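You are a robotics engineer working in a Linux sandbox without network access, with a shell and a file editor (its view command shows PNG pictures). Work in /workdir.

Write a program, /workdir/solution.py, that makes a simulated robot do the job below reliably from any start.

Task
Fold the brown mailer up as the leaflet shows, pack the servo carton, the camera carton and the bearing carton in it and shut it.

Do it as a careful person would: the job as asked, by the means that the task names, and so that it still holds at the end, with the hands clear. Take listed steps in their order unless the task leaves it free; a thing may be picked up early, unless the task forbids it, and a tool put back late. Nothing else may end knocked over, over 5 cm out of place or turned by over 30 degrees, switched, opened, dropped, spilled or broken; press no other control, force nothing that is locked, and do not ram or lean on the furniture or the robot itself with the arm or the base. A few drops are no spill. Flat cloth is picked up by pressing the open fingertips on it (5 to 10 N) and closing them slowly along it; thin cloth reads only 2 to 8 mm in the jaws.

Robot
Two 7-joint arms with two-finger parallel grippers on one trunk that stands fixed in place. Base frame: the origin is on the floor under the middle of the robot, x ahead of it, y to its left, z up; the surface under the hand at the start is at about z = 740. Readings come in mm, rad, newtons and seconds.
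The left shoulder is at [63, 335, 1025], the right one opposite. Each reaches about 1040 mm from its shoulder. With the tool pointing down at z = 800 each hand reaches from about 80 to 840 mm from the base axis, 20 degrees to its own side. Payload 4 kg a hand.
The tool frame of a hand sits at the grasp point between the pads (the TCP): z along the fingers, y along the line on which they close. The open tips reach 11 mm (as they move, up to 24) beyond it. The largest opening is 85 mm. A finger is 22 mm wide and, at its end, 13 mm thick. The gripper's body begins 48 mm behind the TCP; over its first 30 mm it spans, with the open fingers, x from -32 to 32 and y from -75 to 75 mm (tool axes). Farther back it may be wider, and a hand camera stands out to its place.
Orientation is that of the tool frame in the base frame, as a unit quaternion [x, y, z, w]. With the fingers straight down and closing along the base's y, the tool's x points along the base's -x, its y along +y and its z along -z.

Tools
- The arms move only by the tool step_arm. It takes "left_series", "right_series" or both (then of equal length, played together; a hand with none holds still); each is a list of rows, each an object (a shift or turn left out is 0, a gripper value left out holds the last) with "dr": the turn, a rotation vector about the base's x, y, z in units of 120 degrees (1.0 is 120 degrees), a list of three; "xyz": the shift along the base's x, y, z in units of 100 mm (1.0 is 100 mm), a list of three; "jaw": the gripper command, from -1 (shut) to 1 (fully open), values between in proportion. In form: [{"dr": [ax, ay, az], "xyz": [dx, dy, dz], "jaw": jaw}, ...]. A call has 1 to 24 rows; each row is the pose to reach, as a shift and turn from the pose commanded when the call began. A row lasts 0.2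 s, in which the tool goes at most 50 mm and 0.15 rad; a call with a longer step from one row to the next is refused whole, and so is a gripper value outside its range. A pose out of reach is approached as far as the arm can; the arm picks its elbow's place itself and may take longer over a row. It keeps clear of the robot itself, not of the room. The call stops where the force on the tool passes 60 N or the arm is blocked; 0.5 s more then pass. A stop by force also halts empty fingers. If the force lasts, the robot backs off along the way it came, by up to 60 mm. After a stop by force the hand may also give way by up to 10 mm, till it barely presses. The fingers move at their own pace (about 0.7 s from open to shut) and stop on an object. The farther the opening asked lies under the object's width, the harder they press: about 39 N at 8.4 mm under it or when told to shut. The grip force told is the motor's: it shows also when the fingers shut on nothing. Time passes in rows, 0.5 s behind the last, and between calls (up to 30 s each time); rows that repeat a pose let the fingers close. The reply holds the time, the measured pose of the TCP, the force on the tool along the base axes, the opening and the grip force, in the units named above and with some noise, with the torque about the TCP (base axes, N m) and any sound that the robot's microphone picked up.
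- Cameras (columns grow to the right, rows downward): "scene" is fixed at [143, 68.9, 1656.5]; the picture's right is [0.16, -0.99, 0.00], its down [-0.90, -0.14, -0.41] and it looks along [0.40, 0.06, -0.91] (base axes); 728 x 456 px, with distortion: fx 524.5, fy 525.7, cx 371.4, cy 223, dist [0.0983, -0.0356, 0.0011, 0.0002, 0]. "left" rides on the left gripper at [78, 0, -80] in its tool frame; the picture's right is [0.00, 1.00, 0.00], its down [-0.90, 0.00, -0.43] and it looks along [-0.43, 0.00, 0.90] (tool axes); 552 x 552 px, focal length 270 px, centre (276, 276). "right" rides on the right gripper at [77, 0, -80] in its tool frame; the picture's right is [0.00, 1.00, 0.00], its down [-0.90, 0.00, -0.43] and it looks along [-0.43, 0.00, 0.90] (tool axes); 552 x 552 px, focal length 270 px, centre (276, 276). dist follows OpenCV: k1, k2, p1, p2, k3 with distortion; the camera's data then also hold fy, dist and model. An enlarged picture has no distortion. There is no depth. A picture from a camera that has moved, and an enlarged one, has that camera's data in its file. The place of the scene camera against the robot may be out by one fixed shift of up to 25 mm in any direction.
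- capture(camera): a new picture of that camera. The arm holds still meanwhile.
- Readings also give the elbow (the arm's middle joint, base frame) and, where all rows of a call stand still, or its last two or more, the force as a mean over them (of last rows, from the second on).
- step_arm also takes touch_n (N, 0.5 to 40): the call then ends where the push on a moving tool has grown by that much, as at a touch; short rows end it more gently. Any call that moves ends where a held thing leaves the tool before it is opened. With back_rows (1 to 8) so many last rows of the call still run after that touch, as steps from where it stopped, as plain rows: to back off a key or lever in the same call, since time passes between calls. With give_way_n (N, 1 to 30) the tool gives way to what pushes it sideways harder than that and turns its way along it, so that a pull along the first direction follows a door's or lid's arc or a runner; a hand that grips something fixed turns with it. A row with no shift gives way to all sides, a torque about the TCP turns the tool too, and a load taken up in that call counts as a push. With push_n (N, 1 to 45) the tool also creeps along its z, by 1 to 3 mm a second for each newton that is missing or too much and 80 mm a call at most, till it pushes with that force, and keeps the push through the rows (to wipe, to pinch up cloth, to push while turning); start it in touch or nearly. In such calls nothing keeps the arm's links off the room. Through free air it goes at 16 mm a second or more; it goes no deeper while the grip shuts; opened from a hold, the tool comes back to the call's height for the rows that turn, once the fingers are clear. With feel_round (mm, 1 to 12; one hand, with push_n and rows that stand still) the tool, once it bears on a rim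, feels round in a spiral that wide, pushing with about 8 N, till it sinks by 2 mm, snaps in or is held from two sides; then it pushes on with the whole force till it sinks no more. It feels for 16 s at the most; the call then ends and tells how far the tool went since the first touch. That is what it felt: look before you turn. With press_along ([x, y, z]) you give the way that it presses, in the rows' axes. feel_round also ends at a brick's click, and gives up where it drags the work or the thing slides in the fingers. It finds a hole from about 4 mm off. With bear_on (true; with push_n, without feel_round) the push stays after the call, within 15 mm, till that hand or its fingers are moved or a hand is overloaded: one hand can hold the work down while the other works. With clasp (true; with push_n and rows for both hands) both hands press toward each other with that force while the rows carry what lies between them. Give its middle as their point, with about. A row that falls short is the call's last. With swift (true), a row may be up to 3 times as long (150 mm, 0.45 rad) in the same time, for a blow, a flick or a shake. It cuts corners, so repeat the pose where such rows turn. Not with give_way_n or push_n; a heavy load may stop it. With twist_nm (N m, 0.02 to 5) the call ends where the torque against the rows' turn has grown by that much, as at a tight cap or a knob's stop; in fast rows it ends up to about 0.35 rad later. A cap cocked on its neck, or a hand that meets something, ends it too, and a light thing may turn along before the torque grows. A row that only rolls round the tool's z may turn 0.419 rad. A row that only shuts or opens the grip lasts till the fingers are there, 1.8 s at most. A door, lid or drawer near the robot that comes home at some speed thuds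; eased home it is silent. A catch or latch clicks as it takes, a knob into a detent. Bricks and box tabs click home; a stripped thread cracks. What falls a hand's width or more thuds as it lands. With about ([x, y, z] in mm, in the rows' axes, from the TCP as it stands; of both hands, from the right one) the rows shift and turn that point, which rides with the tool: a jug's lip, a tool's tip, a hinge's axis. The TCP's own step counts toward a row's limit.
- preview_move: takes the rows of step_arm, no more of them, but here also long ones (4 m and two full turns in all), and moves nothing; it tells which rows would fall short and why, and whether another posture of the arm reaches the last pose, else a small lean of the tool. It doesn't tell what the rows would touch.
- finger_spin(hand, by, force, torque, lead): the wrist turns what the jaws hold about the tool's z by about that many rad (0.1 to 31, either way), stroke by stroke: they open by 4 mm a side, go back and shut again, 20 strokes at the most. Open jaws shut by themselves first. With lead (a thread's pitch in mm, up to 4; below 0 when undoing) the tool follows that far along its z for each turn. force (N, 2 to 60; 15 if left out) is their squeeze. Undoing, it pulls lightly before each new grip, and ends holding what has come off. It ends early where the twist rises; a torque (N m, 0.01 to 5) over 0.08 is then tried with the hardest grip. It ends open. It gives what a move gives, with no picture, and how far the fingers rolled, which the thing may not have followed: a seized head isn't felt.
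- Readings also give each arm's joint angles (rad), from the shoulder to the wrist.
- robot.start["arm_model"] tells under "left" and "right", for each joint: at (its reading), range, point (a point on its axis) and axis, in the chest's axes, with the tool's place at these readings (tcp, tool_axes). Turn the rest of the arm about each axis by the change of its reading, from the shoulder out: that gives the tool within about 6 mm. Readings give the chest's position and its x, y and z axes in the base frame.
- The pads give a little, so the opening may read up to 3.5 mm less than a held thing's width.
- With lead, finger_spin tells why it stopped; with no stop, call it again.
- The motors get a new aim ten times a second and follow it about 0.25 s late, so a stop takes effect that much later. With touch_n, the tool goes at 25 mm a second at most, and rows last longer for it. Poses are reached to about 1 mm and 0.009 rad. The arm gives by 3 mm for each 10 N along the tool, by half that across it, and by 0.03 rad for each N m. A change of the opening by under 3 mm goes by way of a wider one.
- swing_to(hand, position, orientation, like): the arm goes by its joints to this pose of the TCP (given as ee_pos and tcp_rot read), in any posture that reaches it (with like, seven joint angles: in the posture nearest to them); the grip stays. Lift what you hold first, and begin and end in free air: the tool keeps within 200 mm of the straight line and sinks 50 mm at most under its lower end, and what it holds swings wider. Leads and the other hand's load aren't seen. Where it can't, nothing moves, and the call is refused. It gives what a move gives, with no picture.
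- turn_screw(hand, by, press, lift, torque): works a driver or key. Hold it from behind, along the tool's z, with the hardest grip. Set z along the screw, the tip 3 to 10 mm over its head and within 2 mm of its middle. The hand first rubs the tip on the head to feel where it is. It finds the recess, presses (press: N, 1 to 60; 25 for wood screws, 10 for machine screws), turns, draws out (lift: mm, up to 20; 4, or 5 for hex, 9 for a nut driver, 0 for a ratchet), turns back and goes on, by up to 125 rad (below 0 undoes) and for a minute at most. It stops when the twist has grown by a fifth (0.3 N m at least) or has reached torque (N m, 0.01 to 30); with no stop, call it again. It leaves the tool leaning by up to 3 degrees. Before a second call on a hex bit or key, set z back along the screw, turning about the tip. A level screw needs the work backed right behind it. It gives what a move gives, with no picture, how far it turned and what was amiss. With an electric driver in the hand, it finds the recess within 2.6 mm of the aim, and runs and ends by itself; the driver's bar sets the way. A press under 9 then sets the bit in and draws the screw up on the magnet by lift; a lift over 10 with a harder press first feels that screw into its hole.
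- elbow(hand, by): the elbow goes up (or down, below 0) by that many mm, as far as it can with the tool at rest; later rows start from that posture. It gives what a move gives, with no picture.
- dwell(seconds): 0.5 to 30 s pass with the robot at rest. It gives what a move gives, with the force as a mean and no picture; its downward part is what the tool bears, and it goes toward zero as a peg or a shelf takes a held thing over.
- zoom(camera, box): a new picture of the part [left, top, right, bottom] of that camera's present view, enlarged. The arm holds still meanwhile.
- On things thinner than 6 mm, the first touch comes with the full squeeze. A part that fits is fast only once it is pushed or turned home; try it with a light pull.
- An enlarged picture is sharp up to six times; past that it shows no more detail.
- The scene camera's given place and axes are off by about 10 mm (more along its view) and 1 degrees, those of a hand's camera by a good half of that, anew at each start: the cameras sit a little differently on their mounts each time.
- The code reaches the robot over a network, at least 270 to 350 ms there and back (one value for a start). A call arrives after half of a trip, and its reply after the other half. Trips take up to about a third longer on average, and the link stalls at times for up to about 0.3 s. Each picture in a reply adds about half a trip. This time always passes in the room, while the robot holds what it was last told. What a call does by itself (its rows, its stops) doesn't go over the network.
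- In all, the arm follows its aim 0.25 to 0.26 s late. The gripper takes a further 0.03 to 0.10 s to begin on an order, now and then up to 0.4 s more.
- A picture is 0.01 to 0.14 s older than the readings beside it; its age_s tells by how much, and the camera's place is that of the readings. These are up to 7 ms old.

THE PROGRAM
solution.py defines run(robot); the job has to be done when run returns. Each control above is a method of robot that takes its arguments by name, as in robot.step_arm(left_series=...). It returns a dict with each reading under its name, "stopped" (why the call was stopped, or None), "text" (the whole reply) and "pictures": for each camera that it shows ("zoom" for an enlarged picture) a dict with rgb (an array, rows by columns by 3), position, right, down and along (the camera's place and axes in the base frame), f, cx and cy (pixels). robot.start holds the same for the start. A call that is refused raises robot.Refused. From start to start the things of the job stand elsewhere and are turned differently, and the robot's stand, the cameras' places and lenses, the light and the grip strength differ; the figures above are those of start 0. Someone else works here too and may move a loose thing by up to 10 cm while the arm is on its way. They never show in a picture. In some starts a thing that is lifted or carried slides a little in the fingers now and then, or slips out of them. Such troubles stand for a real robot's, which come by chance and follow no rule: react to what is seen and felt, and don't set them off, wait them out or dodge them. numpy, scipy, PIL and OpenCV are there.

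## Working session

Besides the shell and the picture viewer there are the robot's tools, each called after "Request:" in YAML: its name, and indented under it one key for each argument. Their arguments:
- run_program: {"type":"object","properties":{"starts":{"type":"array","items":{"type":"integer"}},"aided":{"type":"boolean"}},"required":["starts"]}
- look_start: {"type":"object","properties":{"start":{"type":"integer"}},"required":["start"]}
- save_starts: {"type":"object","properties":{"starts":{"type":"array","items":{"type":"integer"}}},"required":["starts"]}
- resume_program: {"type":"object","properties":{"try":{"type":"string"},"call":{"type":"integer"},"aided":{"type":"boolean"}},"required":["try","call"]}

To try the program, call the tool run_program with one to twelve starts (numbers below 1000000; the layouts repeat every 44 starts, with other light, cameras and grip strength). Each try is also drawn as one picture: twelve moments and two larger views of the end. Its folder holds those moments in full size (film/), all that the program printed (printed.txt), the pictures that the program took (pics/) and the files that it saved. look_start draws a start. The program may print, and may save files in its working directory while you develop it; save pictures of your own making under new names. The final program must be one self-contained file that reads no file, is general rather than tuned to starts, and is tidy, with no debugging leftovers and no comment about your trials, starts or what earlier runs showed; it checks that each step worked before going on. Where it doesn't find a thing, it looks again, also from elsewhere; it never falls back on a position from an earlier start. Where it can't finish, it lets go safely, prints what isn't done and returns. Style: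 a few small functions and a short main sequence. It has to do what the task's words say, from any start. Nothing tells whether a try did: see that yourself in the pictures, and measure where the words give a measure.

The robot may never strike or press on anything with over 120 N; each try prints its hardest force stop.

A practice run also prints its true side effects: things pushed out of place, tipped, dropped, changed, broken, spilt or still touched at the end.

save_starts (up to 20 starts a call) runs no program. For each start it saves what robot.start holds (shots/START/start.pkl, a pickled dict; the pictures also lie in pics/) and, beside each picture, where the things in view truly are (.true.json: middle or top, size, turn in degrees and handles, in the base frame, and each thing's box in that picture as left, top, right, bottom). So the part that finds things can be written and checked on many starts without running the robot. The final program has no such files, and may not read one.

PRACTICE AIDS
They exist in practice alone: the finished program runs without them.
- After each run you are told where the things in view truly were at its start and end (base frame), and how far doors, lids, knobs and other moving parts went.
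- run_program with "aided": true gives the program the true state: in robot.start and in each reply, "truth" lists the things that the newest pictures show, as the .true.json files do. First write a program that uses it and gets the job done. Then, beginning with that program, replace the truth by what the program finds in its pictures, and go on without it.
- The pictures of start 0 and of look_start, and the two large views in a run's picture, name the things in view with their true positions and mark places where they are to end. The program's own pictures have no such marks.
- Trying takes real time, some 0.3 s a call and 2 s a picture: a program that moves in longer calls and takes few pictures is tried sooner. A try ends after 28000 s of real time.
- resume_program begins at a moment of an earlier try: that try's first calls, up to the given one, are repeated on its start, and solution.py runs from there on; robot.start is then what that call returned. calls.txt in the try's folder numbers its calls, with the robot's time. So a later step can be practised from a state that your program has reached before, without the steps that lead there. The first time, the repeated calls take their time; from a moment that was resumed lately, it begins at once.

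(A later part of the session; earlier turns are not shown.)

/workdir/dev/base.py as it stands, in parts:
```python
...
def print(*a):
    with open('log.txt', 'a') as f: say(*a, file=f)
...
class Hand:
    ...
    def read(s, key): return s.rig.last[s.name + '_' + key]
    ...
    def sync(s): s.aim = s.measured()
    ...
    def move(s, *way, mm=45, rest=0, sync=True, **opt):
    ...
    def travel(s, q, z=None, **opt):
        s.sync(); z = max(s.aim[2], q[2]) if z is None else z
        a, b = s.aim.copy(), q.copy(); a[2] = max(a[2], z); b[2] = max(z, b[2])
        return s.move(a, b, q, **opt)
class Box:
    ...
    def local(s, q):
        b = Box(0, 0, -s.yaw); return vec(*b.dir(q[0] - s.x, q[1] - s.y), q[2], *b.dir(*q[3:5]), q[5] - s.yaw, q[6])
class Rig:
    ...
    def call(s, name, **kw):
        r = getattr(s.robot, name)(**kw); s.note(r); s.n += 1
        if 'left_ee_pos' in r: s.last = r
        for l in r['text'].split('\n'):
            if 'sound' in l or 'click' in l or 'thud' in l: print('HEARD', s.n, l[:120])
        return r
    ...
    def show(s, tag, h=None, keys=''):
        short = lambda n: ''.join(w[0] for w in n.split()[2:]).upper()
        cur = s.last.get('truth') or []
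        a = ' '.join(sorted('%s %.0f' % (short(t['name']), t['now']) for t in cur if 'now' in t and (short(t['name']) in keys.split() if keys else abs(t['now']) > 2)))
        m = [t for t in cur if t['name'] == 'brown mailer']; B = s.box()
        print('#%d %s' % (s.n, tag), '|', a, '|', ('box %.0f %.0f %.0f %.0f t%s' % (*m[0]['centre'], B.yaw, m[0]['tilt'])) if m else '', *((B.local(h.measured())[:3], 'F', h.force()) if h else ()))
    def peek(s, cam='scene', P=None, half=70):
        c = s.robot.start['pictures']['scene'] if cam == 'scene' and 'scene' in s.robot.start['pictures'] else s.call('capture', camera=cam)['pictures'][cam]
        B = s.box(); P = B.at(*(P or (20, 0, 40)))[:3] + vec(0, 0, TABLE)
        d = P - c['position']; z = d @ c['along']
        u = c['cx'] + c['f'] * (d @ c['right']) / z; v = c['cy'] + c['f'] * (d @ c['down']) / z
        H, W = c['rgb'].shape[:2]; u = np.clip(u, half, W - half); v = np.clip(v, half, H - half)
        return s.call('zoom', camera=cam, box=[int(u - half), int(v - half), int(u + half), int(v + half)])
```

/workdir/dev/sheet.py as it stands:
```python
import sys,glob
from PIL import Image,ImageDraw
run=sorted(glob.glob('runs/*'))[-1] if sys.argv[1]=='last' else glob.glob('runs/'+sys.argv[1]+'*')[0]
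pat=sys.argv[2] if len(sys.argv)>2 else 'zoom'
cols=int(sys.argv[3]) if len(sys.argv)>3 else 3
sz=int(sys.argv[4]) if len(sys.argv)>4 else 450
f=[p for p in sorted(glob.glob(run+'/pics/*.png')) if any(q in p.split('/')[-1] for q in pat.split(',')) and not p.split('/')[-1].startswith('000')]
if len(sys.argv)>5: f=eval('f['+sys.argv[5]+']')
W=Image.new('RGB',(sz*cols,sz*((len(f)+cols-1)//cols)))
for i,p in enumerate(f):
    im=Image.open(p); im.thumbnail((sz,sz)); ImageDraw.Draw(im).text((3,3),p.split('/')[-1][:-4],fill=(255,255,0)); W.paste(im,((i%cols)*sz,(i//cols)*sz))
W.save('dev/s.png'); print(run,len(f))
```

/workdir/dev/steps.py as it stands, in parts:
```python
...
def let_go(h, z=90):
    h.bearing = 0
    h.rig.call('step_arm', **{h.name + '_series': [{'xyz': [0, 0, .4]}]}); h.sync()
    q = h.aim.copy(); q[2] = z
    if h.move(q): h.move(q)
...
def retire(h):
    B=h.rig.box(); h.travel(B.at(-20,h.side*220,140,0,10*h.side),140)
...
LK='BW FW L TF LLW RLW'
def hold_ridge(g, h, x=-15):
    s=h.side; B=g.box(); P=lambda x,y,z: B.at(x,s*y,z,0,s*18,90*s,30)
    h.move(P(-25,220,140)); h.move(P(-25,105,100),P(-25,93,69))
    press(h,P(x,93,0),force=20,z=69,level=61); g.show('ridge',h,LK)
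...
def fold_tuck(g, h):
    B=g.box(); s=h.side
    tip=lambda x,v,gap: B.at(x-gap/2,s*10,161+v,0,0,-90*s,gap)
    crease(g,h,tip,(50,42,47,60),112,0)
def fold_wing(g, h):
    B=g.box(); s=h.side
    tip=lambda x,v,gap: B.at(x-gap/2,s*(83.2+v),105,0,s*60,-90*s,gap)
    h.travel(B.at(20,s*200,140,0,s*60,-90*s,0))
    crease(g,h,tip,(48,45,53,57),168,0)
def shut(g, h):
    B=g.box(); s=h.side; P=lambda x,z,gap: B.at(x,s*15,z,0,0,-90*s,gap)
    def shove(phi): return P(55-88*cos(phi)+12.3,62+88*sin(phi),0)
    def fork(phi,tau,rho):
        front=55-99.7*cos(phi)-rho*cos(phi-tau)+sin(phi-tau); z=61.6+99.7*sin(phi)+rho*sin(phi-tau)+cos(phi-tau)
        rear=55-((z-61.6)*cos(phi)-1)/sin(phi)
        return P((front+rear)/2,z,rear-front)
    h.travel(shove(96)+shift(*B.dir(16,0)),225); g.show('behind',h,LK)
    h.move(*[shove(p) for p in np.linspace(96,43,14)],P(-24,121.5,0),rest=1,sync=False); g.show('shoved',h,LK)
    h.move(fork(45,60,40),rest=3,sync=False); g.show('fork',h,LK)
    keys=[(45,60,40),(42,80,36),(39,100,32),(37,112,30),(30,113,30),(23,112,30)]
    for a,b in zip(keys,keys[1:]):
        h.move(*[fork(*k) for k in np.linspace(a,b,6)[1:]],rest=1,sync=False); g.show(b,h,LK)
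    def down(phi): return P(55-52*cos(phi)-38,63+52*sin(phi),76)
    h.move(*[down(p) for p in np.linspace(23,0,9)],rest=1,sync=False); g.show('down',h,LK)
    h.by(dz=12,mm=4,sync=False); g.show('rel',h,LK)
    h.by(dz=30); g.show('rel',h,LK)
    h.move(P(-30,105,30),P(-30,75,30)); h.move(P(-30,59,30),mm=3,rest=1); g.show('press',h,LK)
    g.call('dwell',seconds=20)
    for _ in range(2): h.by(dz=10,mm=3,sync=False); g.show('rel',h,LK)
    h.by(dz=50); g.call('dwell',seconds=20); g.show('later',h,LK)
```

View /workdir/dev/leaf.png

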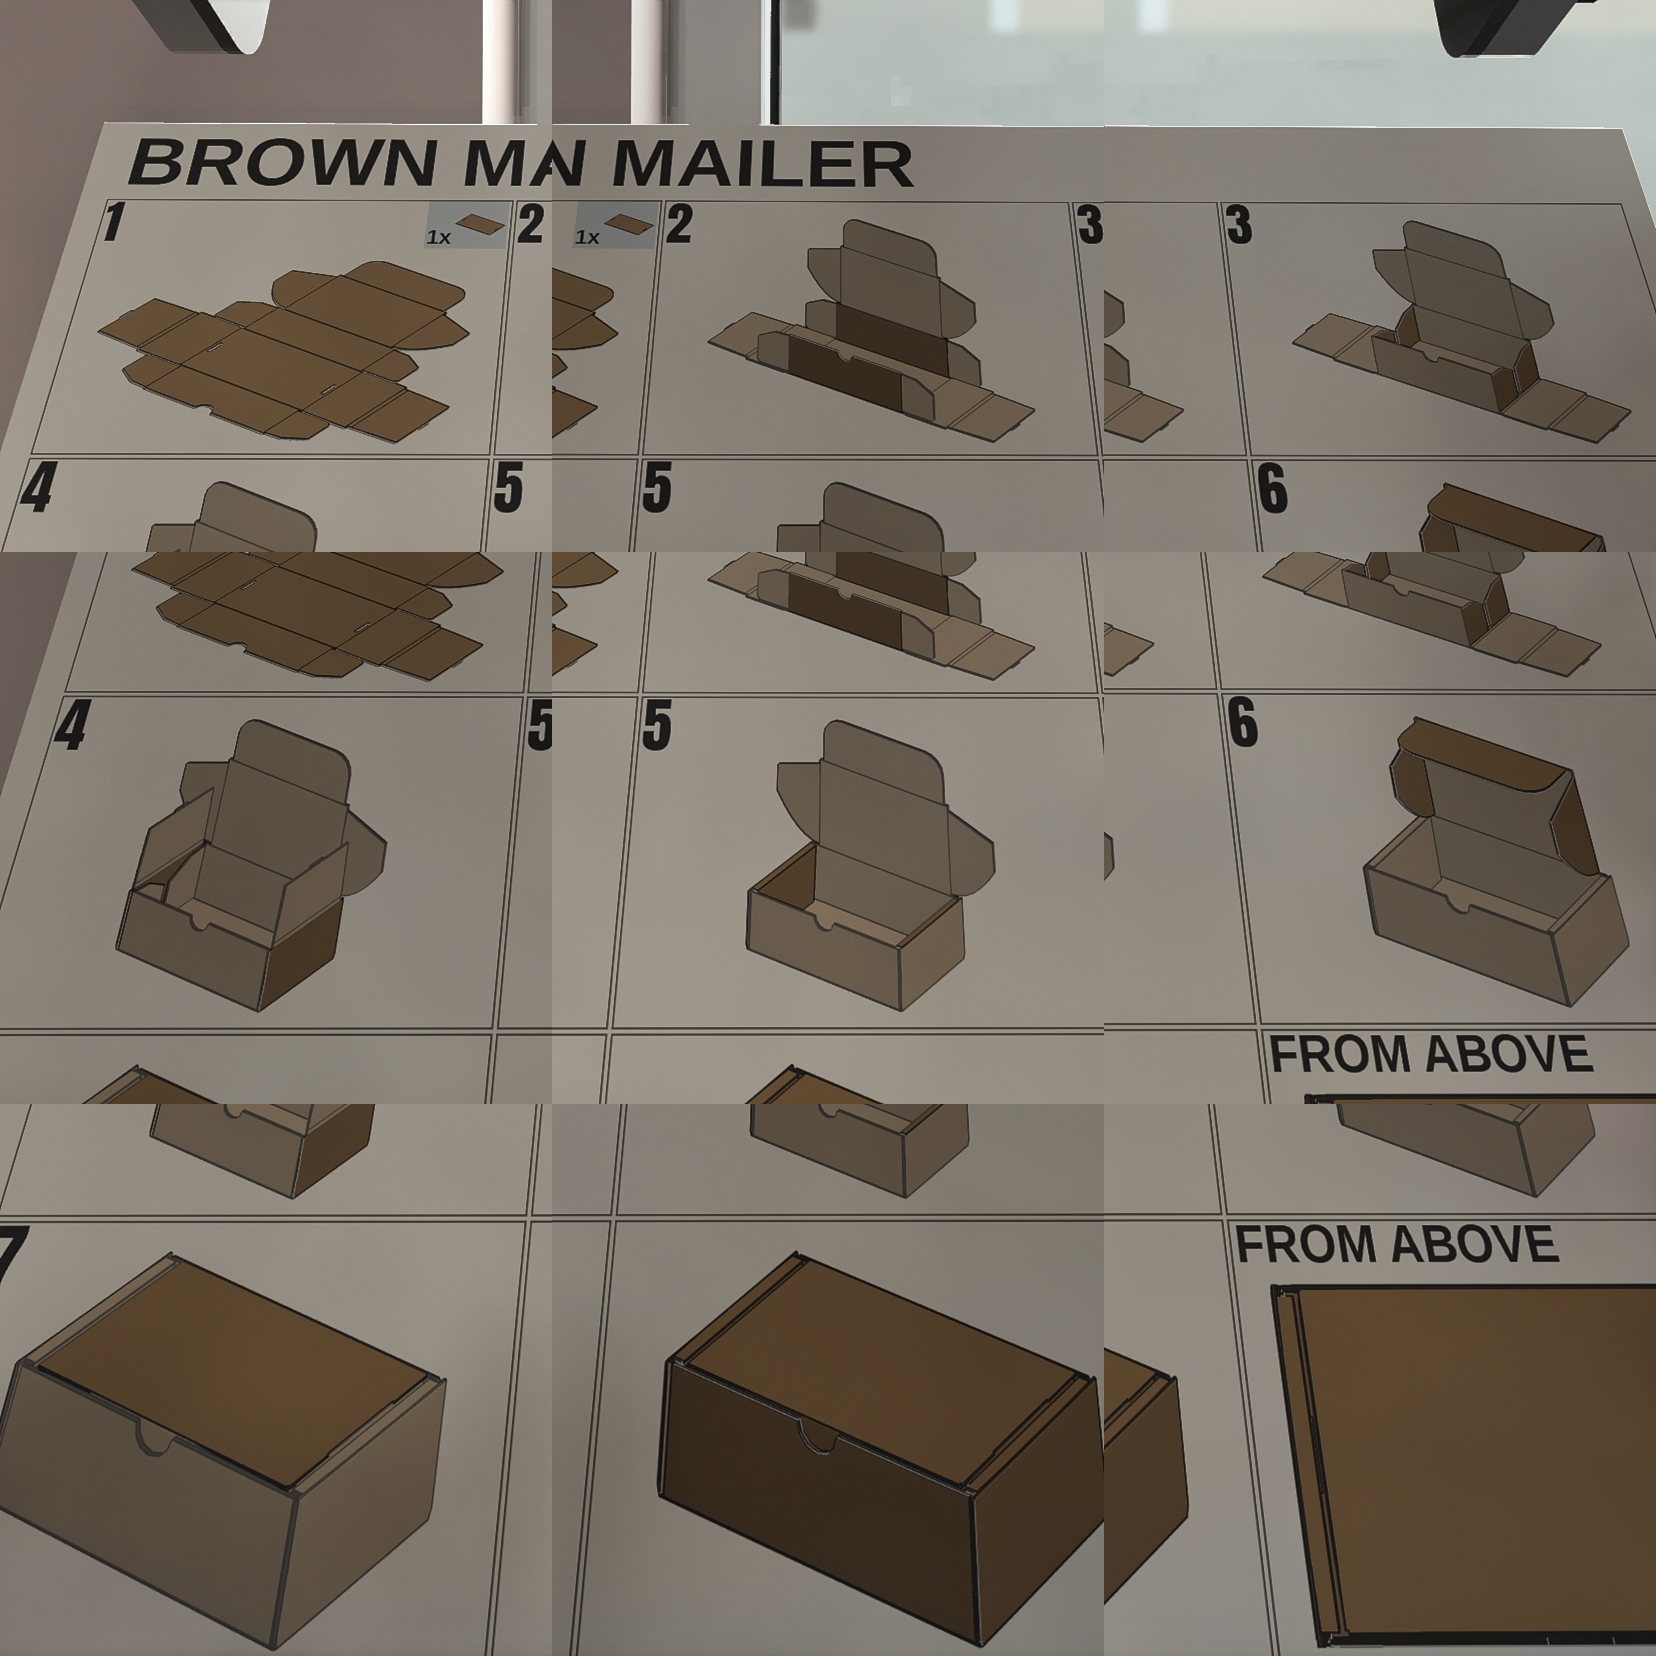

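View /workdir/runs/048_start21/film.png

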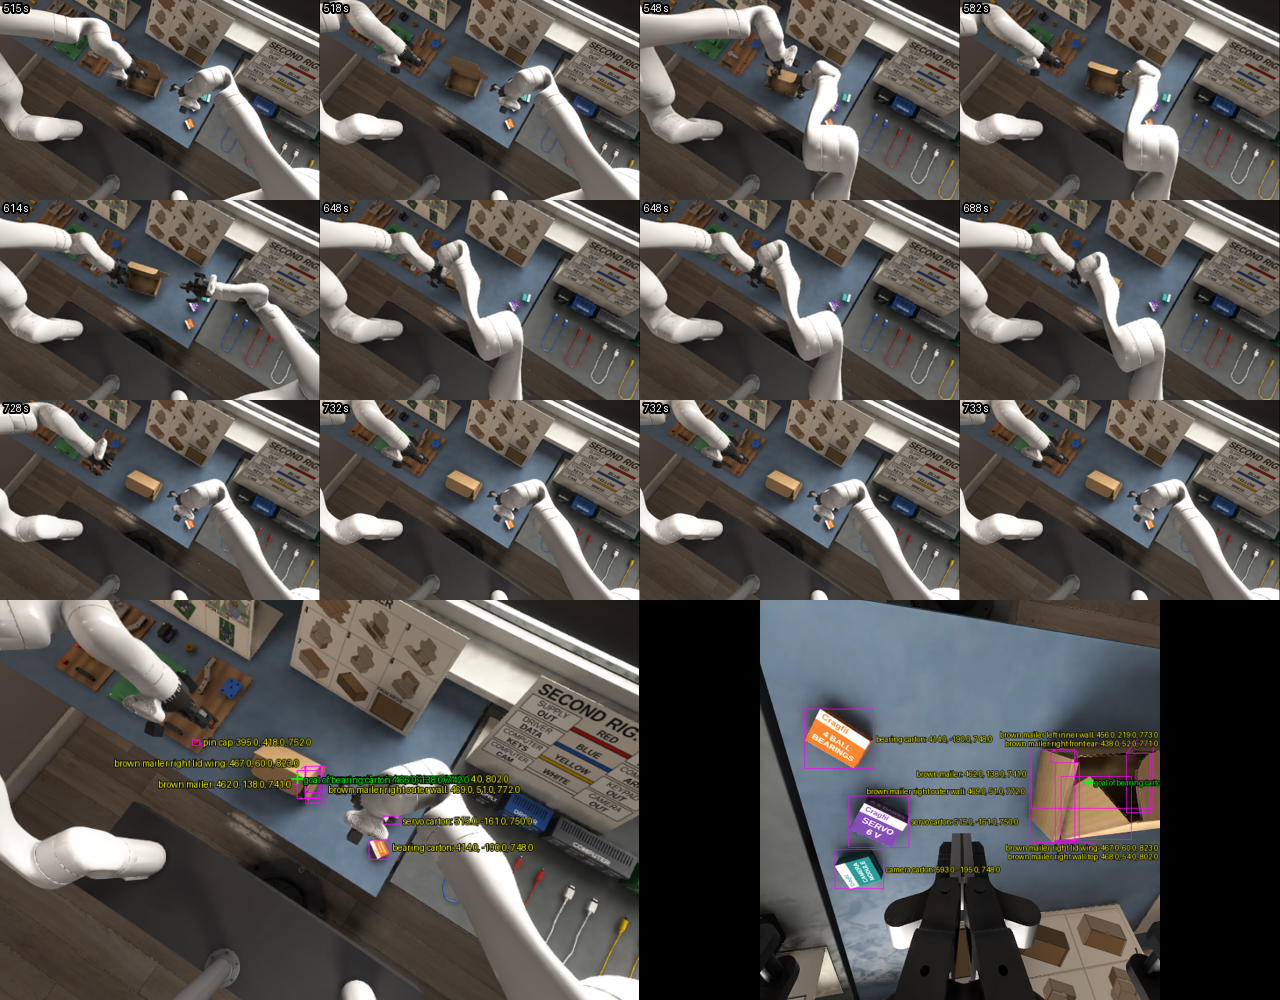

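```bash
cd /workdir; sed -n 222,255p runs/048_start21/calls.txt | cut -c1-120; dev/lg . 2
```

```text
222 622.0 s step_arm
223 625.4 s step_arm
224 630.2 s step_arm
225 633.5 s step_arm
226 637.2 s step_arm
227 641.9 s step_arm
228 643.5 s step_arm
229 645.7 s step_arm
230 647.7 s step_arm
231 650.0 s step_arm
232 652.1 s step_arm
233 654.7 s step_arm
234 658.1 s step_arm
235 660.1 s step_arm
236 661.2 s step_arm
237 663.0 s step_arm
238 664.3 s step_arm
239 666.5 s step_arm
240 687.4 s dwell
241 689.1 s step_arm
242 690.7 s step_arm
243 692.2 s step_arm
244 694.0 s step_arm
245 714.9 s dwell
246 718.6 s step_arm
247 719.9 s step_arm
248 721.1 s step_arm
249 727.5 s step_arm
250 731.3 s step_arm
251 731.7 s capture
252 732.2 s capture
253 732.7 s zoom
#1 READY | FW 86 L 3 LBE 91 LFE 90 LIW 96 LLW 88 LOW 90 LWT 83 RBE 89 RLW 91 RWT 88 | box 472 148 741 12 t0
#3 over | BW 87 L 3 LLW 88 RLW 90 TF 104 | box 472 148 741 12 t0 [ 42.1 -14.5 135.9] F [ 0.4 -0.1  0. ]
#4 phi 70 | FW 86 L 14 LLW 88 RLW 90 TF 104 | box 472 148 741 12 t0 [ -4.3 -14.8 122. ] F [ 1.4 -0.1  1.4]
#5 phi 52 | FW 86 L 31 LLW 88 RLW 90 TF 104 | box 472 148 741 12 t0 [-17.1 -15.  106.4] F [1.5 0.1 2.7]
#6 phi 40 | FW 86 L 43 LLW 89 RLW 90 TF 123 | box 471 148 741 12 t0 [ -5.1 -14.7  94.9] F [2.3 2.  1.2]
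#7 phi 33 | FW 86 L 48 LLW 89 RLW 90 TF 119 | box 471 147 741 12 t0 [ -8.  -14.2  90.4] F [ 0.4 -0.3  3.2]
#8 phi 24 | FW 86 L 58 LLW 89 RLW 90 TF 118 | box 471 147 741 12 t0 [-12.6 -14.3  83.6] F [-0.3  0.5  5.5]
#9 down | FW 86 L 86 LLW 89 RLW 90 TF 103 | box 471 147 741 12 t0 [-32.3 -14.2  65.2] F [ 0.7 -2.4  5. ]
#10 slide | FW 86 L 89 LLW 89 TF 103 | box 471 147 741 12 t0 [-66.4 -14.1  62.1] F [-0.6  0.1  2.3]
#11 press | FW 86 L 92 LLW 89 TF 103 | box 471 147 741 12 t0 [-66.4 -14.3  58.2] F [0.2 0.  2.1]
#13 rel | FW 86 L 84 LLW 89 RLW 90 TF 103 | box 471 147 741 12 t0 [-66.5 -14.4  69.4] F [ 0.  -0.4  0.7]
#14 rel | FW 86 L 76 LLW 89 RLW 90 TF 103 | box 471 147 741 12 t0 [-66.7 -14.4  81. ] F [0.5 0.8 1.5]
#15 rel | FW 86 L 68 LLW 89 RLW 90 TF 103 | box 471 147 741 12 t0 [-67.4 -14.5  92.6] F [ 0.1 -0.4  0.2]
#22 end | LFE 89 LIW 96 LLW 88 LOW 90 LWT 83 RFE 89 RIW 92 RLW 90 ROW 90 RWT 88 | box 471 147 741 12 t0
```

```bash
cd /workdir; python3 - <<'E'
s=open('dev/steps.py').read()
i=s.index('def shut(g, h):')
s=s[:i]+'''def shut(g, h):
    B=g.box(); s=h.side
    def P(phi,a,lean,gap,off=1,side=8):
        x=55-a*cos(phi)+off*sin(phi)-gap/2*cos(lean); z=61.6+a*sin(phi)+off*cos(phi)+gap/2*sin(lean)+11*sin(side)
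        return B.at(x,s*15,z,lean,s*side,-90*s,gap)
    def shove(phi,off=0): return P(phi,88,0,0,1+11.3*sin(phi)+off,np.interp(phi,[45,80],[8,22]))
    h.travel(shove(96,16),225); g.show('behind',h,LK)
    h.move(*[shove(p) for p in np.linspace(96,43,14)],P(37,99,0,0),rest=1,sync=False); g.show('shoved',h,LK)
    h.move(P(43,89,0,46),rest=3,sync=False); g.show('fork',h,LK)
    h.move(P(43,70,-12,36),mm=3,rest=1,sync=False); g.show('tucked',h,LK)
    for a,b in ((43,33),(33,23)):
        h.move(*[P(p,70,p-55,36) for p in np.linspace(a,b,6)[1:]],rest=1,sync=False); g.show('in %d'%b,h,LK)
    h.move(P(22,70,-10,50),P(20,70,0,60),mm=4,rest=1,sync=False); g.show('open',h,LK)
    h.move(*[P(p,70,0,60) for p in np.linspace(20,-3,9)],rest=2,sync=False); g.show('down',h,LK)
    h.by(dz=8,mm=4,sync=False); g.show('rel',h,LK)
    h.by(dz=12,mm=4,sync=False); g.show('rel',h,LK)
    h.move(P(-3,70,0,60),mm=4,rest=2,sync=False); g.show('again',h,LK)
    g.call('dwell',seconds=20)
    for _ in range(2): h.by(dz=10,mm=3,sync=False); g.show('rel',h,LK)
    h.by(dz=50); g.call('dwell',seconds=20); g.show('later',h,LK)
'''
s=s.replace("(48,45,53,57),168,0)","(48,45,53,57),171,0)")
open('dev/steps.py','w').write(s)
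E
dev/mk e8
```

```text
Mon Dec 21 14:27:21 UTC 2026
```

Request:
resume_program:
  try: "044_start21"
  call: 187
  aided: true

```text
start 21: the program ran to its end; ended at 725 s after 62 calls; force stops 0; side effects: none; picture: runs/049_start21/film.png
truly, at the start (base frame, mm): brown mailer middle [456.0, 126.0, 741.0], turned -92.0 degrees; servo carton middle [515.0, -161.0, 750.0], turned 57.0 degrees; brown mailer inside top [460.0, 126.0, 742.0], turned -92.0 degrees; camera carton middle [593.0, -195.0, 748.0], turned -164.0 degrees; bearing carton middle [414.0, -190.0, 748.0], turned 55.0 degrees; brown mailer left back ear middle [539.0, 230.0, 741.0], turned to 0.0 degrees (shut 90.0, open 0.0); brown mailer back wall middle [538.0, 124.0, 741.0], turned to -0.0 degrees (shut 90.0, open 0.0); brown mailer left outer wall middle [459.0, 244.0, 741.0], turned to -0.0 degrees (shut 90.0, open 0.0); brown mailer left wall top middle [460.0, 277.0, 741.0], turned to -0.0 degrees (shut 90.0, open 0.0); brown mailer left lid wing middle [621.0, 221.0, 741.0], turned to 0.0 degrees (shut 90.0, open 0.0); brown mailer lid middle [618.0, 122.0, 741.0], turned to -0.0 degrees (shut 90.0, open 0.0); blue plug middle [578.0, -385.0, 745.0], turned -90.0 degrees; brown mailer left inner wall middle [461.0, 309.0, 741.0], turned to -0.0 degrees (shut 90.0, open 0.0); brown mailer left front ear middle [379.0, 235.0, 741.0], turned to -0.0 degrees (shut 90.0, open 0.0); blue lead middle [471.0, -415.0, 742.0]; brown mailer front wall middle [375.0, 128.0, 741.0], turned to 0.0 degrees (shut 90.0, open 0.0)
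truly, at the end (base frame, mm): brown mailer middle [469.0, 146.0, 741.0], turned -78.0 degrees; servo carton middle [515.0, -161.0, 750.0], turned 57.0 degrees; brown mailer inside top [473.0, 147.0, 742.0], turned -78.0 degrees; camera carton middle [593.0, -195.0, 748.0], turned -164.0 degrees; bearing carton middle [414.0, -190.0, 748.0], turned 55.0 degrees; pin cap middle [395.0, 418.0, 752.0], turned 90.0 degrees; pin cap middle [460.0, 418.0, 752.0], turned 90.0 degrees; brown mailer right wall top middle [487.0, 63.0, 802.0], turned to 87.5 degrees (shut 90.0, open 0.0); brown mailer left wall top middle [451.0, 228.0, 802.0], turned to 83.3 degrees (shut 90.0, open 0.0); brown mailer right outer wall middle [487.0, 60.0, 772.0], turned to 89.5 degrees (shut 90.0, open 0.0); brown mailer left outer wall middle [450.0, 231.0, 772.0], turned to 89.6 degrees (shut 90.0, open 0.0); brown mailer right front ear middle [455.0, 56.0, 772.0], turned to 89.4 degrees (shut 90.0, open 0.0); brown mailer left front ear middle [419.0, 221.0, 772.0], turned to 89.4 degrees (shut 90.0, open 0.0); brown mailer right lid wing middle [485.0, 71.0, 778.0], turned to 90.8 degrees (shut 90.0, open 0.0); brown mailer right inner wall middle [486.0, 66.0, 773.0], turned to 91.8 degrees (shut 90.0, open 0.0); brown mailer left lid wing middle [453.0, 222.0, 778.0], turned to 89.0 degrees (shut 90.0, open 0.0)
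truly, parts that move: brown mailer left back ear turns from 90 (shut) to 0 (open) degrees: 0 at the start, 0 to 90 on the way, 89.5 at the end; brown mailer back wall turns from 90 (shut) to 0 (open) degrees: -0 at the start, -0 to 91.3 on the way, 91.3 at the end; brown mailer left outer wall turns from 90 (shut) to 0 (open) degrees: -0 at the start, -0 to 90.4 on the way, 89.6 at the end; brown mailer left wall top turns from 90 (shut) to 0 (open) degrees: -0 at the start, -0 to 83.4 on the way, 83.3 at the end; brown mailer left lid wing turns from 90 (shut) to 0 (open) degrees: 0 at the start, 0 to 167.4 on the way, 89 at the end; brown mailer lid turns from 90 (shut) to 0 (open) degrees: -0 at the start, -0 to 91.2 on the way, 90.7 at the end; brown mailer left inner wall turns from 90 (shut) to 0 (open) degrees: -0 at the start, -0 to 96 on the way, 95.9 at the end; brown mailer left front ear turns from 90 (shut) to 0 (open) degrees: -0 at the start, -0 to 90 on the way, 89.4 at the end
```

```bash
cd /workdir; dev/lg
```

```text
#1 FOLDED | LFE 89 LIW 96 LOW 90 LWT 83 RFE 89 RLW 8 ROW 90 RWT 90 | box 466 146 741 13 t0
#7 ridge | BW 84 FW 87 L 2 LLW 1 RLW 6 TF 0 | box 467 146 741 13 t0 [  3.2 -91.6  60.3] F [-4.  -2.8 16. ]
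#10 push 45 | BW 84 FW 87 L 16 LLW 1 RLW -11 TF 32 | box 468 146 741 14 t0 [ 39.9   9.9 189.1] F [ 1.4 -1.5  2.8]
#11 push 90 | BW 84 FW 87 L 18 LLW 1 RLW -13 TF 73 | box 468 147 741 14 t0 [ 40.9   8.  162.9] F [ 0.9 -1.7  3. ]
#12 push 112 | BW 84 FW 87 L 17 LLW 1 RLW -13 TF 103 | box 468 147 741 14 t0 [ 40.6   8.3 148.7] F [1.  0.3 4. ]
#13 rest | BW 84 FW 87 L 6 LLW 0 RLW -2 TF 53 | box 468 147 741 14 t0 [ 52.6   8.9 241.5] F [ 0.2 -0.4 -0.1]
#17 push 45 | LLW 52 RLW -3 | box 468 147 741 14 t0 [ 41.9 111.7 105.8] F [-0.1  1.   0.2]
#18 push 90 | LLW 88 RLW -2 | box 468 147 741 14 t0 [ 43.2  85.6 105.8] F [-1.   1.   0.9]
#19 push 171 | L 5 LLW 167 RLW -2 TF 52 | box 468 147 743 14 t1 [ 53.   46.6 105.6] F [-0.1  0.7  0.2]
#20 rest | BW 85 FW 86 L 4 LLW 88 RLW -2 | box 468 147 741 14 t0 [ 52.2 164.1 105.8] F [ 0.3 -0.3 -0.1]
#31 ridge | BW 85 FW 86 L 4 LLW 88 RLW -2 TF 52 | box 468 147 742 14 t0 [-13.5  92.2  60.5] F [-2.4 -0.3 17.7]
#35 push 45 | LLW 88 RLW 34 | box 468 147 743 13 t1 [  43.1 -110.9  104. ] F [ 1.8 -1.3 -0.5]
#36 push 90 | LLW 88 RLW 84 | box 467 146 744 12 t2 [ 47.3 -83.1 103.8] F [ 0.7 -1.5 -0.3]
#37 push 171 | L 1 LLW 88 RLW 171 TF 52 | box 468 146 743 13 t1 [ 53.2 -44.4 103.5] F [-0.8 -0.5 -0.5]
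#38 rest | FW 86 L 4 LLW 88 RLW 91 | box 468 146 741 13 t0 [  54.  -162.   102.3] F [ 0.1 -0.1  0.3]
#38 READY | FW 86 L 4 LBE 90 LFE 89 LIW 96 LLW 88 LOW 90 LWT 83 RBE 89 RLW 91 RWT 88 | box 468 146 741 13 t0
#39 behind | BW 87 FW 86 L 4 LLW 88 RLW 91 TF 52 | box 468 146 742 12 t0 [ 93.1 -13.1 150.7] F [ 0.3 -0.1 -0.6]
#40 shoved | FW 86 L 51 LLW 88 RLW 91 TF 52 | box 468 146 741 12 t0 [-22.1 -14.8 124.3] F [1.4 1.3 1.7]
#41 fork | FW 86 L 46 LLW 88 RLW 91 TF 54 | box 467 146 741 12 t0 [-30.4 -15.7 125.5] F [0.1 0.  0.7]
#42 tucked | FW 86 L 43 LLW 88 RLW 91 TF 115 | box 468 146 741 12 t0 [-13.4 -15.  109.2] F [-2.5 -0.8  1.3]
#43 in 33 | FW 86 L 52 LLW 88 RLW 91 TF 117 | box 468 146 741 12 t0 [-19.4 -15.1  96.5] F [ 0.2 -2.7  0.5]
#44 in 23 | FW 86 L 62 LLW 88 RLW 91 TF 117 | box 468 146 741 12 t0 [-23.6 -14.9  82.7] F [-1.1 -0.3  0.6]
#45 open | FW 84 L 64 LLW 88 RLW 91 TF 100 | box 468 146 741 12 t0 [-38.5 -16.2  89.9] F [ 1.6 -1.4  3. ]
#46 down | FW 83 L 91 LLW 89 TF 88 | box 468 146 741 12 t0 [-44.3 -15.7  61.7] F [-0.2  1.1  2. ]
#47 rel | FW 83 L 91 LLW 89 TF 88 | box 468 146 742 12 t0 [-44.1 -15.5  68.9] F [-0.6  0.7 -0.2]
#48 rel | FW 83 L 91 LLW 89 TF 88 | box 468 146 742 12 t0 [-44.2 -15.8  81.6] F [-0.7 -0.7  0.7]
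#49 again | FW 83 L 91 LLW 89 TF 88 | box 468 146 741 12 t0 [-44.1 -15.1  61.7] F [-0.3 -0.1  1.2]
#51 rel | FW 83 L 91 LLW 89 TF 88 | box 468 146 742 12 t0 [-43.7 -15.1  71.3] F [ 0.1 -0.3  0.1]
#52 rel | FW 83 L 91 LLW 89 TF 88 | box 468 146 742 12 t0 [-44.5 -15.5  81.3] F [-0.7 -0.5 -0.6]
#54 later | BW 91 FW 83 L 91 LLW 89 TF 89 | box 469 146 742 12 t0 [-45.1 -15.2 131.4] F [ 0.1 -0.   0. ]
#60 end | LFE 89 LIW 96 LLW 89 LOW 90 LWT 83 RFE 89 RIW 92 RLW 91 ROW 90 RWT 88 | box 469 146 741 12 t0
```

```bash
cd /workdir; python3 dev/sheet.py last zoom 1 600; cat runs/049_start21/printed.txt | tail -30 | cut -c1-400; ls runs/049_start21/film
```

```text
runs/049_start21 1
00_515s.png
01_518s.png
02_548s.png
03_580s.png
04_613s.png
05_647s.png
06_647s.png
07_682s.png
08_719s.png
09_723s.png
10_724s.png
11_725s.png
```

View /workdir/dev/s.png

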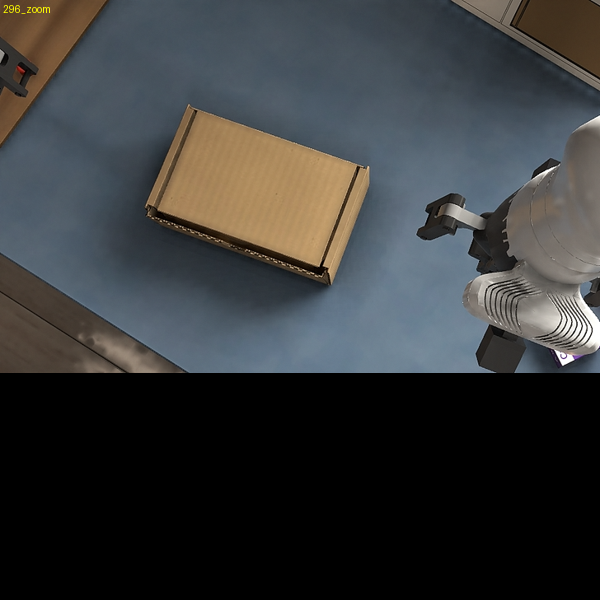

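```bash
cd /workdir; cat >> dev/steps.py <<'E'
CARTONS={'camera':(46,46,16),'bearing':(50,36,16),'servo':(56,42,21)}
def carton(g,name):
    t=g.truth[name+' carton']; B=g.box(); yaw=t['yaw']+(0 if t['size'][0]>=t['size'][1] else 90); per=90 if name=='camera' else 180
    return Box(*t['centre'][:2],(yaw-B.yaw+per/2)%per-per/2+B.yaw)
def where(g,name):
    t=g.truth[name+' carton']; print(name,g.box().local(vec(*t['centre'],0,0,t['yaw'],0))[[0,1,2,5]],t.get('tilt'))
def pack(g,h,name,x,y,drop=0):
    l,w,ht=CARTONS[name]; C=carton(g,name); z=ht-10.5
    h.travel(C.at(0,0,z,-8,0,180,w+22),70)
    h.move(C.at(0,0,z,-8,0,180,0),rest=1); print('grip',h.read('opening'))
    B=g.box(); P=lambda z,gap:B.at(x,y,z,-8,0,180,gap)
    h.gap=w; h.sync()
    q=h.aim.copy(); q[2]=72+z; q[6]=w-9
    h.move(q,P(72+z,w-9),P(z+12+drop,w-9),sync=False); h.move(P(z+2.5+drop,w-9),mm=4,sync=False); g.show('down',h,'none')
    h.move(P(z+2.5+drop,w+5),rest=2,sync=False); h.move(P(36,w+5)); g.show('up',h,'none'); where(g,name)
def nudge(g,h,x,y0,y1,lean):
    B=g.box(); P=lambda y,z:B.at(x,y,z,lean,0,180,0)
    h.move(P(y0,30),rest=1); h.move(P(y0,9),P(y1,9),mm=8,rest=1); g.show('pushed',h,'none'); h.move(P(y1-np.sign(y1-y0)*3,9),P(y1-np.sign(y1-y0)*3,95))
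def pack_all(g,h):
    pack(g,h,'camera',19,-10); nudge(g,h,19,32,-9,-8); where(g,'camera')
    pack(g,h,'bearing',-9,16); nudge(g,h,-19,-18,19,0); where(g,'bearing')
    pack(g,h,'servo',4,5,7); h.by(dz=90); g.call('capture',camera=h.name)
    for n in CARTONS: where(g,n)
def firm(g,h):
    B=g.box(); P=lambda x,z:B.at(x,h.side*30,z,0,0,-90*h.side,0)
    h.travel(P(-82,50),110); h.move(P(-61,50),mm=4,rest=2); g.show('firm',h,LK); h.move(P(-82,50),P(-82,110),sync=False); g.show('firm',h,LK)
E
cat > dev/e9.py <<'E'
def run(robot):
    g=Rig(robot); L,R=g.left,g.right
    g.call('capture',camera='scene'); g.call('capture',camera='right'); g.show('FOLDED')
    print([ (t['name'],t['size']) for t in g.truth.values() if 'carton' in t['name'] and 'size' in t])
    pack_all(g,R); retire(R); g.show('PACKED')
    hold_ridge(g,R,4); fold_tuck(g,L)
    fold_wing(g,L); retire(L)
    let_go(R,130); retire(R); hold_ridge(g,L); fold_wing(g,R); g.show('READY')
    shut(g,R); firm(g,R); retire(R); let_go(L,130); retire(L); g.call('capture',camera='scene'); g.show('end'); g.peek()
E
python3 - <<'E'
s=open('/workdir/dev/steps.py').read()
a=s.index("    h.by(dz=8,mm=4,sync=False); g.show('rel',h,LK)\n    h.by(dz=12"); b=s.index("CARTONS=")
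s=s[:a]+"    g.call('dwell',seconds=5); h.by(dz=40); g.show('rel',h,LK)\n"+s[b:]
open('/workdir/dev/steps.py','w').write(s)
E
dev/mk e9
```

```text
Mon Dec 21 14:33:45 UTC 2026
```

Request:
resume_program:
  try: "044_start21"
  call: 187
  aided: true

```text
start 21: the program ran to its end; ended at 773 s after 92 calls; force stops 0; side effects: none; picture: runs/050_start21/film.png
truly, at the start (base frame, mm): brown mailer middle [456.0, 126.0, 741.0], turned -92.0 degrees; servo carton middle [515.0, -161.0, 750.0], turned 57.0 degrees; brown mailer inside top [460.0, 126.0, 742.0], turned -92.0 degrees; camera carton middle [593.0, -195.0, 748.0], turned -164.0 degrees; bearing carton middle [414.0, -190.0, 748.0], turned 55.0 degrees; brown mailer left back ear middle [539.0, 230.0, 741.0], turned to 0.0 degrees (shut 90.0, open 0.0); brown mailer back wall middle [538.0, 124.0, 741.0], turned to -0.0 degrees (shut 90.0, open 0.0); brown mailer left outer wall middle [459.0, 244.0, 741.0], turned to -0.0 degrees (shut 90.0, open 0.0); brown mailer left wall top middle [460.0, 277.0, 741.0], turned to -0.0 degrees (shut 90.0, open 0.0); brown mailer left lid wing middle [621.0, 221.0, 741.0], turned to 0.0 degrees (shut 90.0, open 0.0); brown mailer lid middle [618.0, 122.0, 741.0], turned to -0.0 degrees (shut 90.0, open 0.0); blue plug middle [578.0, -385.0, 745.0], turned -90.0 degrees; brown mailer left inner wall middle [461.0, 309.0, 741.0], turned to -0.0 degrees (shut 90.0, open 0.0); brown mailer left front ear middle [379.0, 235.0, 741.0], turned to -0.0 degrees (shut 90.0, open 0.0); blue lead middle [471.0, -415.0, 742.0]; brown mailer front wall middle [375.0, 128.0, 741.0], turned to 0.0 degrees (shut 90.0, open 0.0)
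truly, at the end (base frame, mm): brown mailer middle [469.0, 154.0, 741.0], turned -74.0 degrees; servo carton middle [471.0, 160.0, 753.0], turned 16.0 degrees; brown mailer inside top [473.0, 155.0, 742.0], turned -74.0 degrees; camera carton middle [498.0, 116.0, 750.0], turned -164.0 degrees; pin cap middle [395.0, 418.0, 752.0], turned 90.0 degrees; brown mailer right wall top middle [492.0, 72.0, 802.0], turned to 87.2 degrees (shut 90.0, open 0.0); brown mailer left wall top middle [446.0, 235.0, 802.0], turned to 83.2 degrees (shut 90.0, open 0.0); pin cap middle [460.0, 418.0, 752.0], turned 90.0 degrees; brown mailer right outer wall middle [493.0, 70.0, 772.0], turned to 89.6 degrees (shut 90.0, open 0.0); brown mailer left outer wall middle [445.0, 238.0, 772.0], turned to 89.6 degrees (shut 90.0, open 0.0); brown mailer left front ear middle [418.0, 227.0, 770.0], turned to 89.5 degrees (shut 90.0, open 0.0); brown mailer right front ear middle [464.0, 65.0, 770.0], turned to 89.5 degrees (shut 90.0, open 0.0); brown mailer right lid wing middle [492.0, 80.0, 777.0], turned to 89.5 degrees (shut 90.0, open 0.0); brown mailer left inner wall middle [447.0, 232.0, 773.0], turned to 96.0 degrees (shut 90.0, open 0.0); brown mailer right inner wall middle [491.0, 76.0, 773.0], turned to 92.1 degrees (shut 90.0, open 0.0); brown mailer left lid wing middle [450.0, 229.0, 777.0], turned to 89.5 degrees (shut 90.0, open 0.0)
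truly, parts that move: brown mailer left back ear turns from 90 (shut) to 0 (open) degrees: 0 at the start, 0 to 90.1 on the way, 89.4 at the end; brown mailer back wall turns from 90 (shut) to 0 (open) degrees: -0 at the start, -0 to 89.9 on the way, 89.9 at the end; brown mailer left outer wall turns from 90 (shut) to 0 (open) degrees: -0 at the start, -0 to 90.4 on the way, 89.6 at the end; brown mailer left wall top turns from 90 (shut) to 0 (open) degrees: -0 at the start, -0 to 83.4 on the way, 83.2 at the end; brown mailer left lid wing turns from 90 (shut) to 0 (open) degrees: 0 at the start, 0 to 170.2 on the way, 89.5 at the end; brown mailer lid turns from 90 (shut) to 0 (open) degrees: -0 at the start, -0 to 92.6 on the way, 92.6 at the end; brown mailer left inner wall turns from 90 (shut) to 0 (open) degrees: -0 at the start, -0 to 96 on the way, 96 at the end; brown mailer left front ear turns from 90 (shut) to 0 (open) degrees: -0 at the start, -0 to 90 on the way, 89.5 at the end
```

```bash
cd /workdir; dev/lg; python3 dev/sheet.py last right,zoom 3 450
```

```text
#2 FOLDED | LFE 89 LIW 96 LOW 90 LWT 83 RFE 89 RLW 8 ROW 90 RWT 90 | box 466 146 741 13 t0
[('servo carton', [56.0, 42.0, 21.0]), ('camera carton', [46.0, 46.0, 16.0]), ('bearing carton', [50.0, 36.0, 16.0])]
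grip 45.9
#6 down |  | box 465 155 741 15 t0 [ 17.6 -18.8   7.6] F [ 0.2  0.6 -1.1]
#8 up |  | box 465 152 741 15 t0 [ 18.3 -16.6  36.2] F [ 0.4  0.1 -0.1]
camera [  16.7  -19.   750.  -182. ] 0
#10 pushed |  | box 465 152 741 15 t0 [18.6 -9.5  8.9] F [0.1 0.3 0.1]
camera [  18.2  -44.2  750.  -180. ] 0
grip 35.9
#17 down |  | box 465 152 741 15 t0 [-7.7 16.2 11.2] F [ 0.2 -1.1  3.9]
#19 up |  | box 465 152 741 15 t0 [-9.6 15.7 35.6] F [ 0.5 -0.3  0.3]
bearing [ -7.   16.4 750.    0. ] 0
#21 pushed |  | box 465 152 741 15 t0 [-19.4  19.6   9.2] F [ 0.3 -0.9  0. ]
bearing [ -6.4  49.4 750.   -5. ] 0
grip 41.9
#28 down |  | box 465 152 741 15 t0 [ 4.1  4.9 20.2] F [ 0.4  0.  -0.9]
#30 up |  | box 465 152 741 15 t0 [ 3.8  5.1 36.1] F [0.  0.7 0.5]
servo [  4.5   5.  753.    0. ] 0
camera [  18.2  -44.2  750.  -180. ] 0
bearing [ -6.4  49.4 750.   -5. ] 0
servo [  4.5   5.  753.    0. ] 0
#33 PACKED | LBE 89 LFE 89 LIW 96 LOW 90 LWT 83 RLW 8 ROW 90 RWT 90 | box 465 152 741 15 t0
#39 ridge | BW 84 FW 87 L 2 LLW 1 RLW 5 TF 0 | box 465 152 741 15 t0 [  3.9 -91.8  60.8] F [-4.  -2.8 16.1]
#43 push 45 | BW 84 FW 87 L 16 LLW 0 RLW -12 TF 32 | box 467 153 741 16 t0 [ 38.8   7.5 189.1] F [ 0.9 -0.1  1.5]
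#44 push 90 | BW 84 FW 86 L 18 LLW 0 RLW -14 TF 72 | box 467 153 741 16 t0 [ 40.7   7.8 163.1] F [ 0.9 -1.6  2.5]
#45 push 112 | BW 84 FW 86 L 17 LLW 0 RLW -12 TF 101 | box 467 153 741 16 t0 [ 40.5   7.5 149.2] F [ 0.7 -1.1  4.8]
#46 rest | BW 84 FW 86 L 6 LLW 0 RLW -2 TF 52 | box 467 153 741 16 t0 [ 52.9   8.  240.5] F [0.3 1.1 0.3]
#50 push 45 | LLW 50 RLW -3 | box 467 154 741 16 t0 [ 42.1 111.3 105.8] F [-0.1  0.9 -0.2]
#51 push 90 | LLW 89 RLW -2 | box 467 154 741 16 t0 [ 43.1  84.7 105.2] F [-1.   0.6  0.6]
#52 push 171 | L 5 LLW 170 RLW -2 TF 52 | box 467 154 741 16 t0 [ 53.1  45.8 105.4] F [-1.2  0.6 -0.7]
#53 rest | BW 85 FW 86 L 4 LLW 90 RLW -2 | box 467 154 741 16 t0 [ 52.4 162.6 106. ] F [-0.6 -0.7  0.1]
#64 ridge | BW 85 FW 86 L 4 LLW 90 RLW -2 TF 52 | box 467 154 741 16 t0 [-13.4  92.1  60.4] F [-2.6 -0.3 16.8]
#68 push 45 | LLW 90 RLW 31 | box 467 154 741 16 t0 [  43.2 -111.6  105.2] F [ 1.2 -1.2 -0.2]
#69 push 90 | LLW 90 RLW 87 | box 467 154 742 16 t0 [ 44.5 -85.1 105.1] F [ 1.6 -0.6 -0.9]
#70 push 171 | L 1 LLW 90 RLW 168 TF 52 | box 468 154 741 16 t0 [ 53.  -46.7 105.6] F [-0.5 -0.1 -0.3]
#71 rest | FW 86 L 4 LLW 90 RLW 90 | box 468 154 741 16 t0 [  51.2 -163.   105.7] F [-1.7  0.7  0.1]
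#71 READY | FW 86 L 4 LBE 90 LFE 90 LIW 96 LLW 90 LOW 90 LWT 83 RBE 89 RLW 90 RWT 88 | box 468 154 741 16 t0
#72 behind | BW 87 FW 86 L 4 LLW 90 RLW 90 TF 52 | box 468 154 741 16 t0 [ 94.  -15.9 149.4] F [-0.3 -0.3  0. ]
#73 shoved | FW 86 L 52 LLW 90 RLW 90 TF 52 | box 468 153 741 16 t0 [-22.6 -14.3 123.1] F [-0.7 -1.2  2.5]
#74 fork | FW 86 L 47 LLW 90 RLW 90 TF 54 | box 468 153 741 16 t0 [-31.2 -14.2 123.7] F [0.1 0.1 0.7]
#75 tucked | FW 86 L 44 LLW 90 RLW 90 TF 116 | box 468 153 741 16 t0 [-12.1 -14.6 108.2] F [-1.8 -1.   2.1]
#76 in 33 | FW 86 L 53 LLW 90 RLW 90 TF 118 | box 468 154 741 16 t0 [-18.6 -15.4  94.8] F [-0.3  0.8  0.8]
#77 in 23 | FW 86 L 63 LLW 90 RLW 90 TF 118 | box 468 154 741 16 t0 [-23.4 -15.5  81.3] F [-1.8 -1.4  2.6]
#78 open | FW 86 L 65 LLW 90 RLW 90 TF 102 | box 468 154 741 16 t0 [-38.1 -15.5  88.9] F [2.6 0.3 2.5]
#79 down | FW 86 L 91 LLW 90 TF 88 | box 468 153 741 16 t0 [-43.5 -14.   61.1] F [ 0.  -0.6  4.8]
#81 rel | FW 86 L 91 LLW 90 RLW 90 TF 88 | box 468 153 741 16 t0 [-43.7 -13.8  99.2] F [-0.4 -0.1  0.3]
#83 firm | FW 91 L 93 LLW 90 TF 87 | box 469 154 741 16 t0 [-63.8 -30.5  49.4] F [-4.3 -2.3  1.9]
#84 firm | FW 91 L 93 LLW 90 TF 87 | box 469 154 741 16 t0 [-84.3 -30.3 109.5] F [ 0.6 -0.9  0.4]
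#90 end | LFE 90 LIW 96 LOW 90 LWT 83 RFE 90 RIW 92 RLW 90 ROW 90 RWT 87 | box 469 154 741 16 t0
runs/050_start21 3
```

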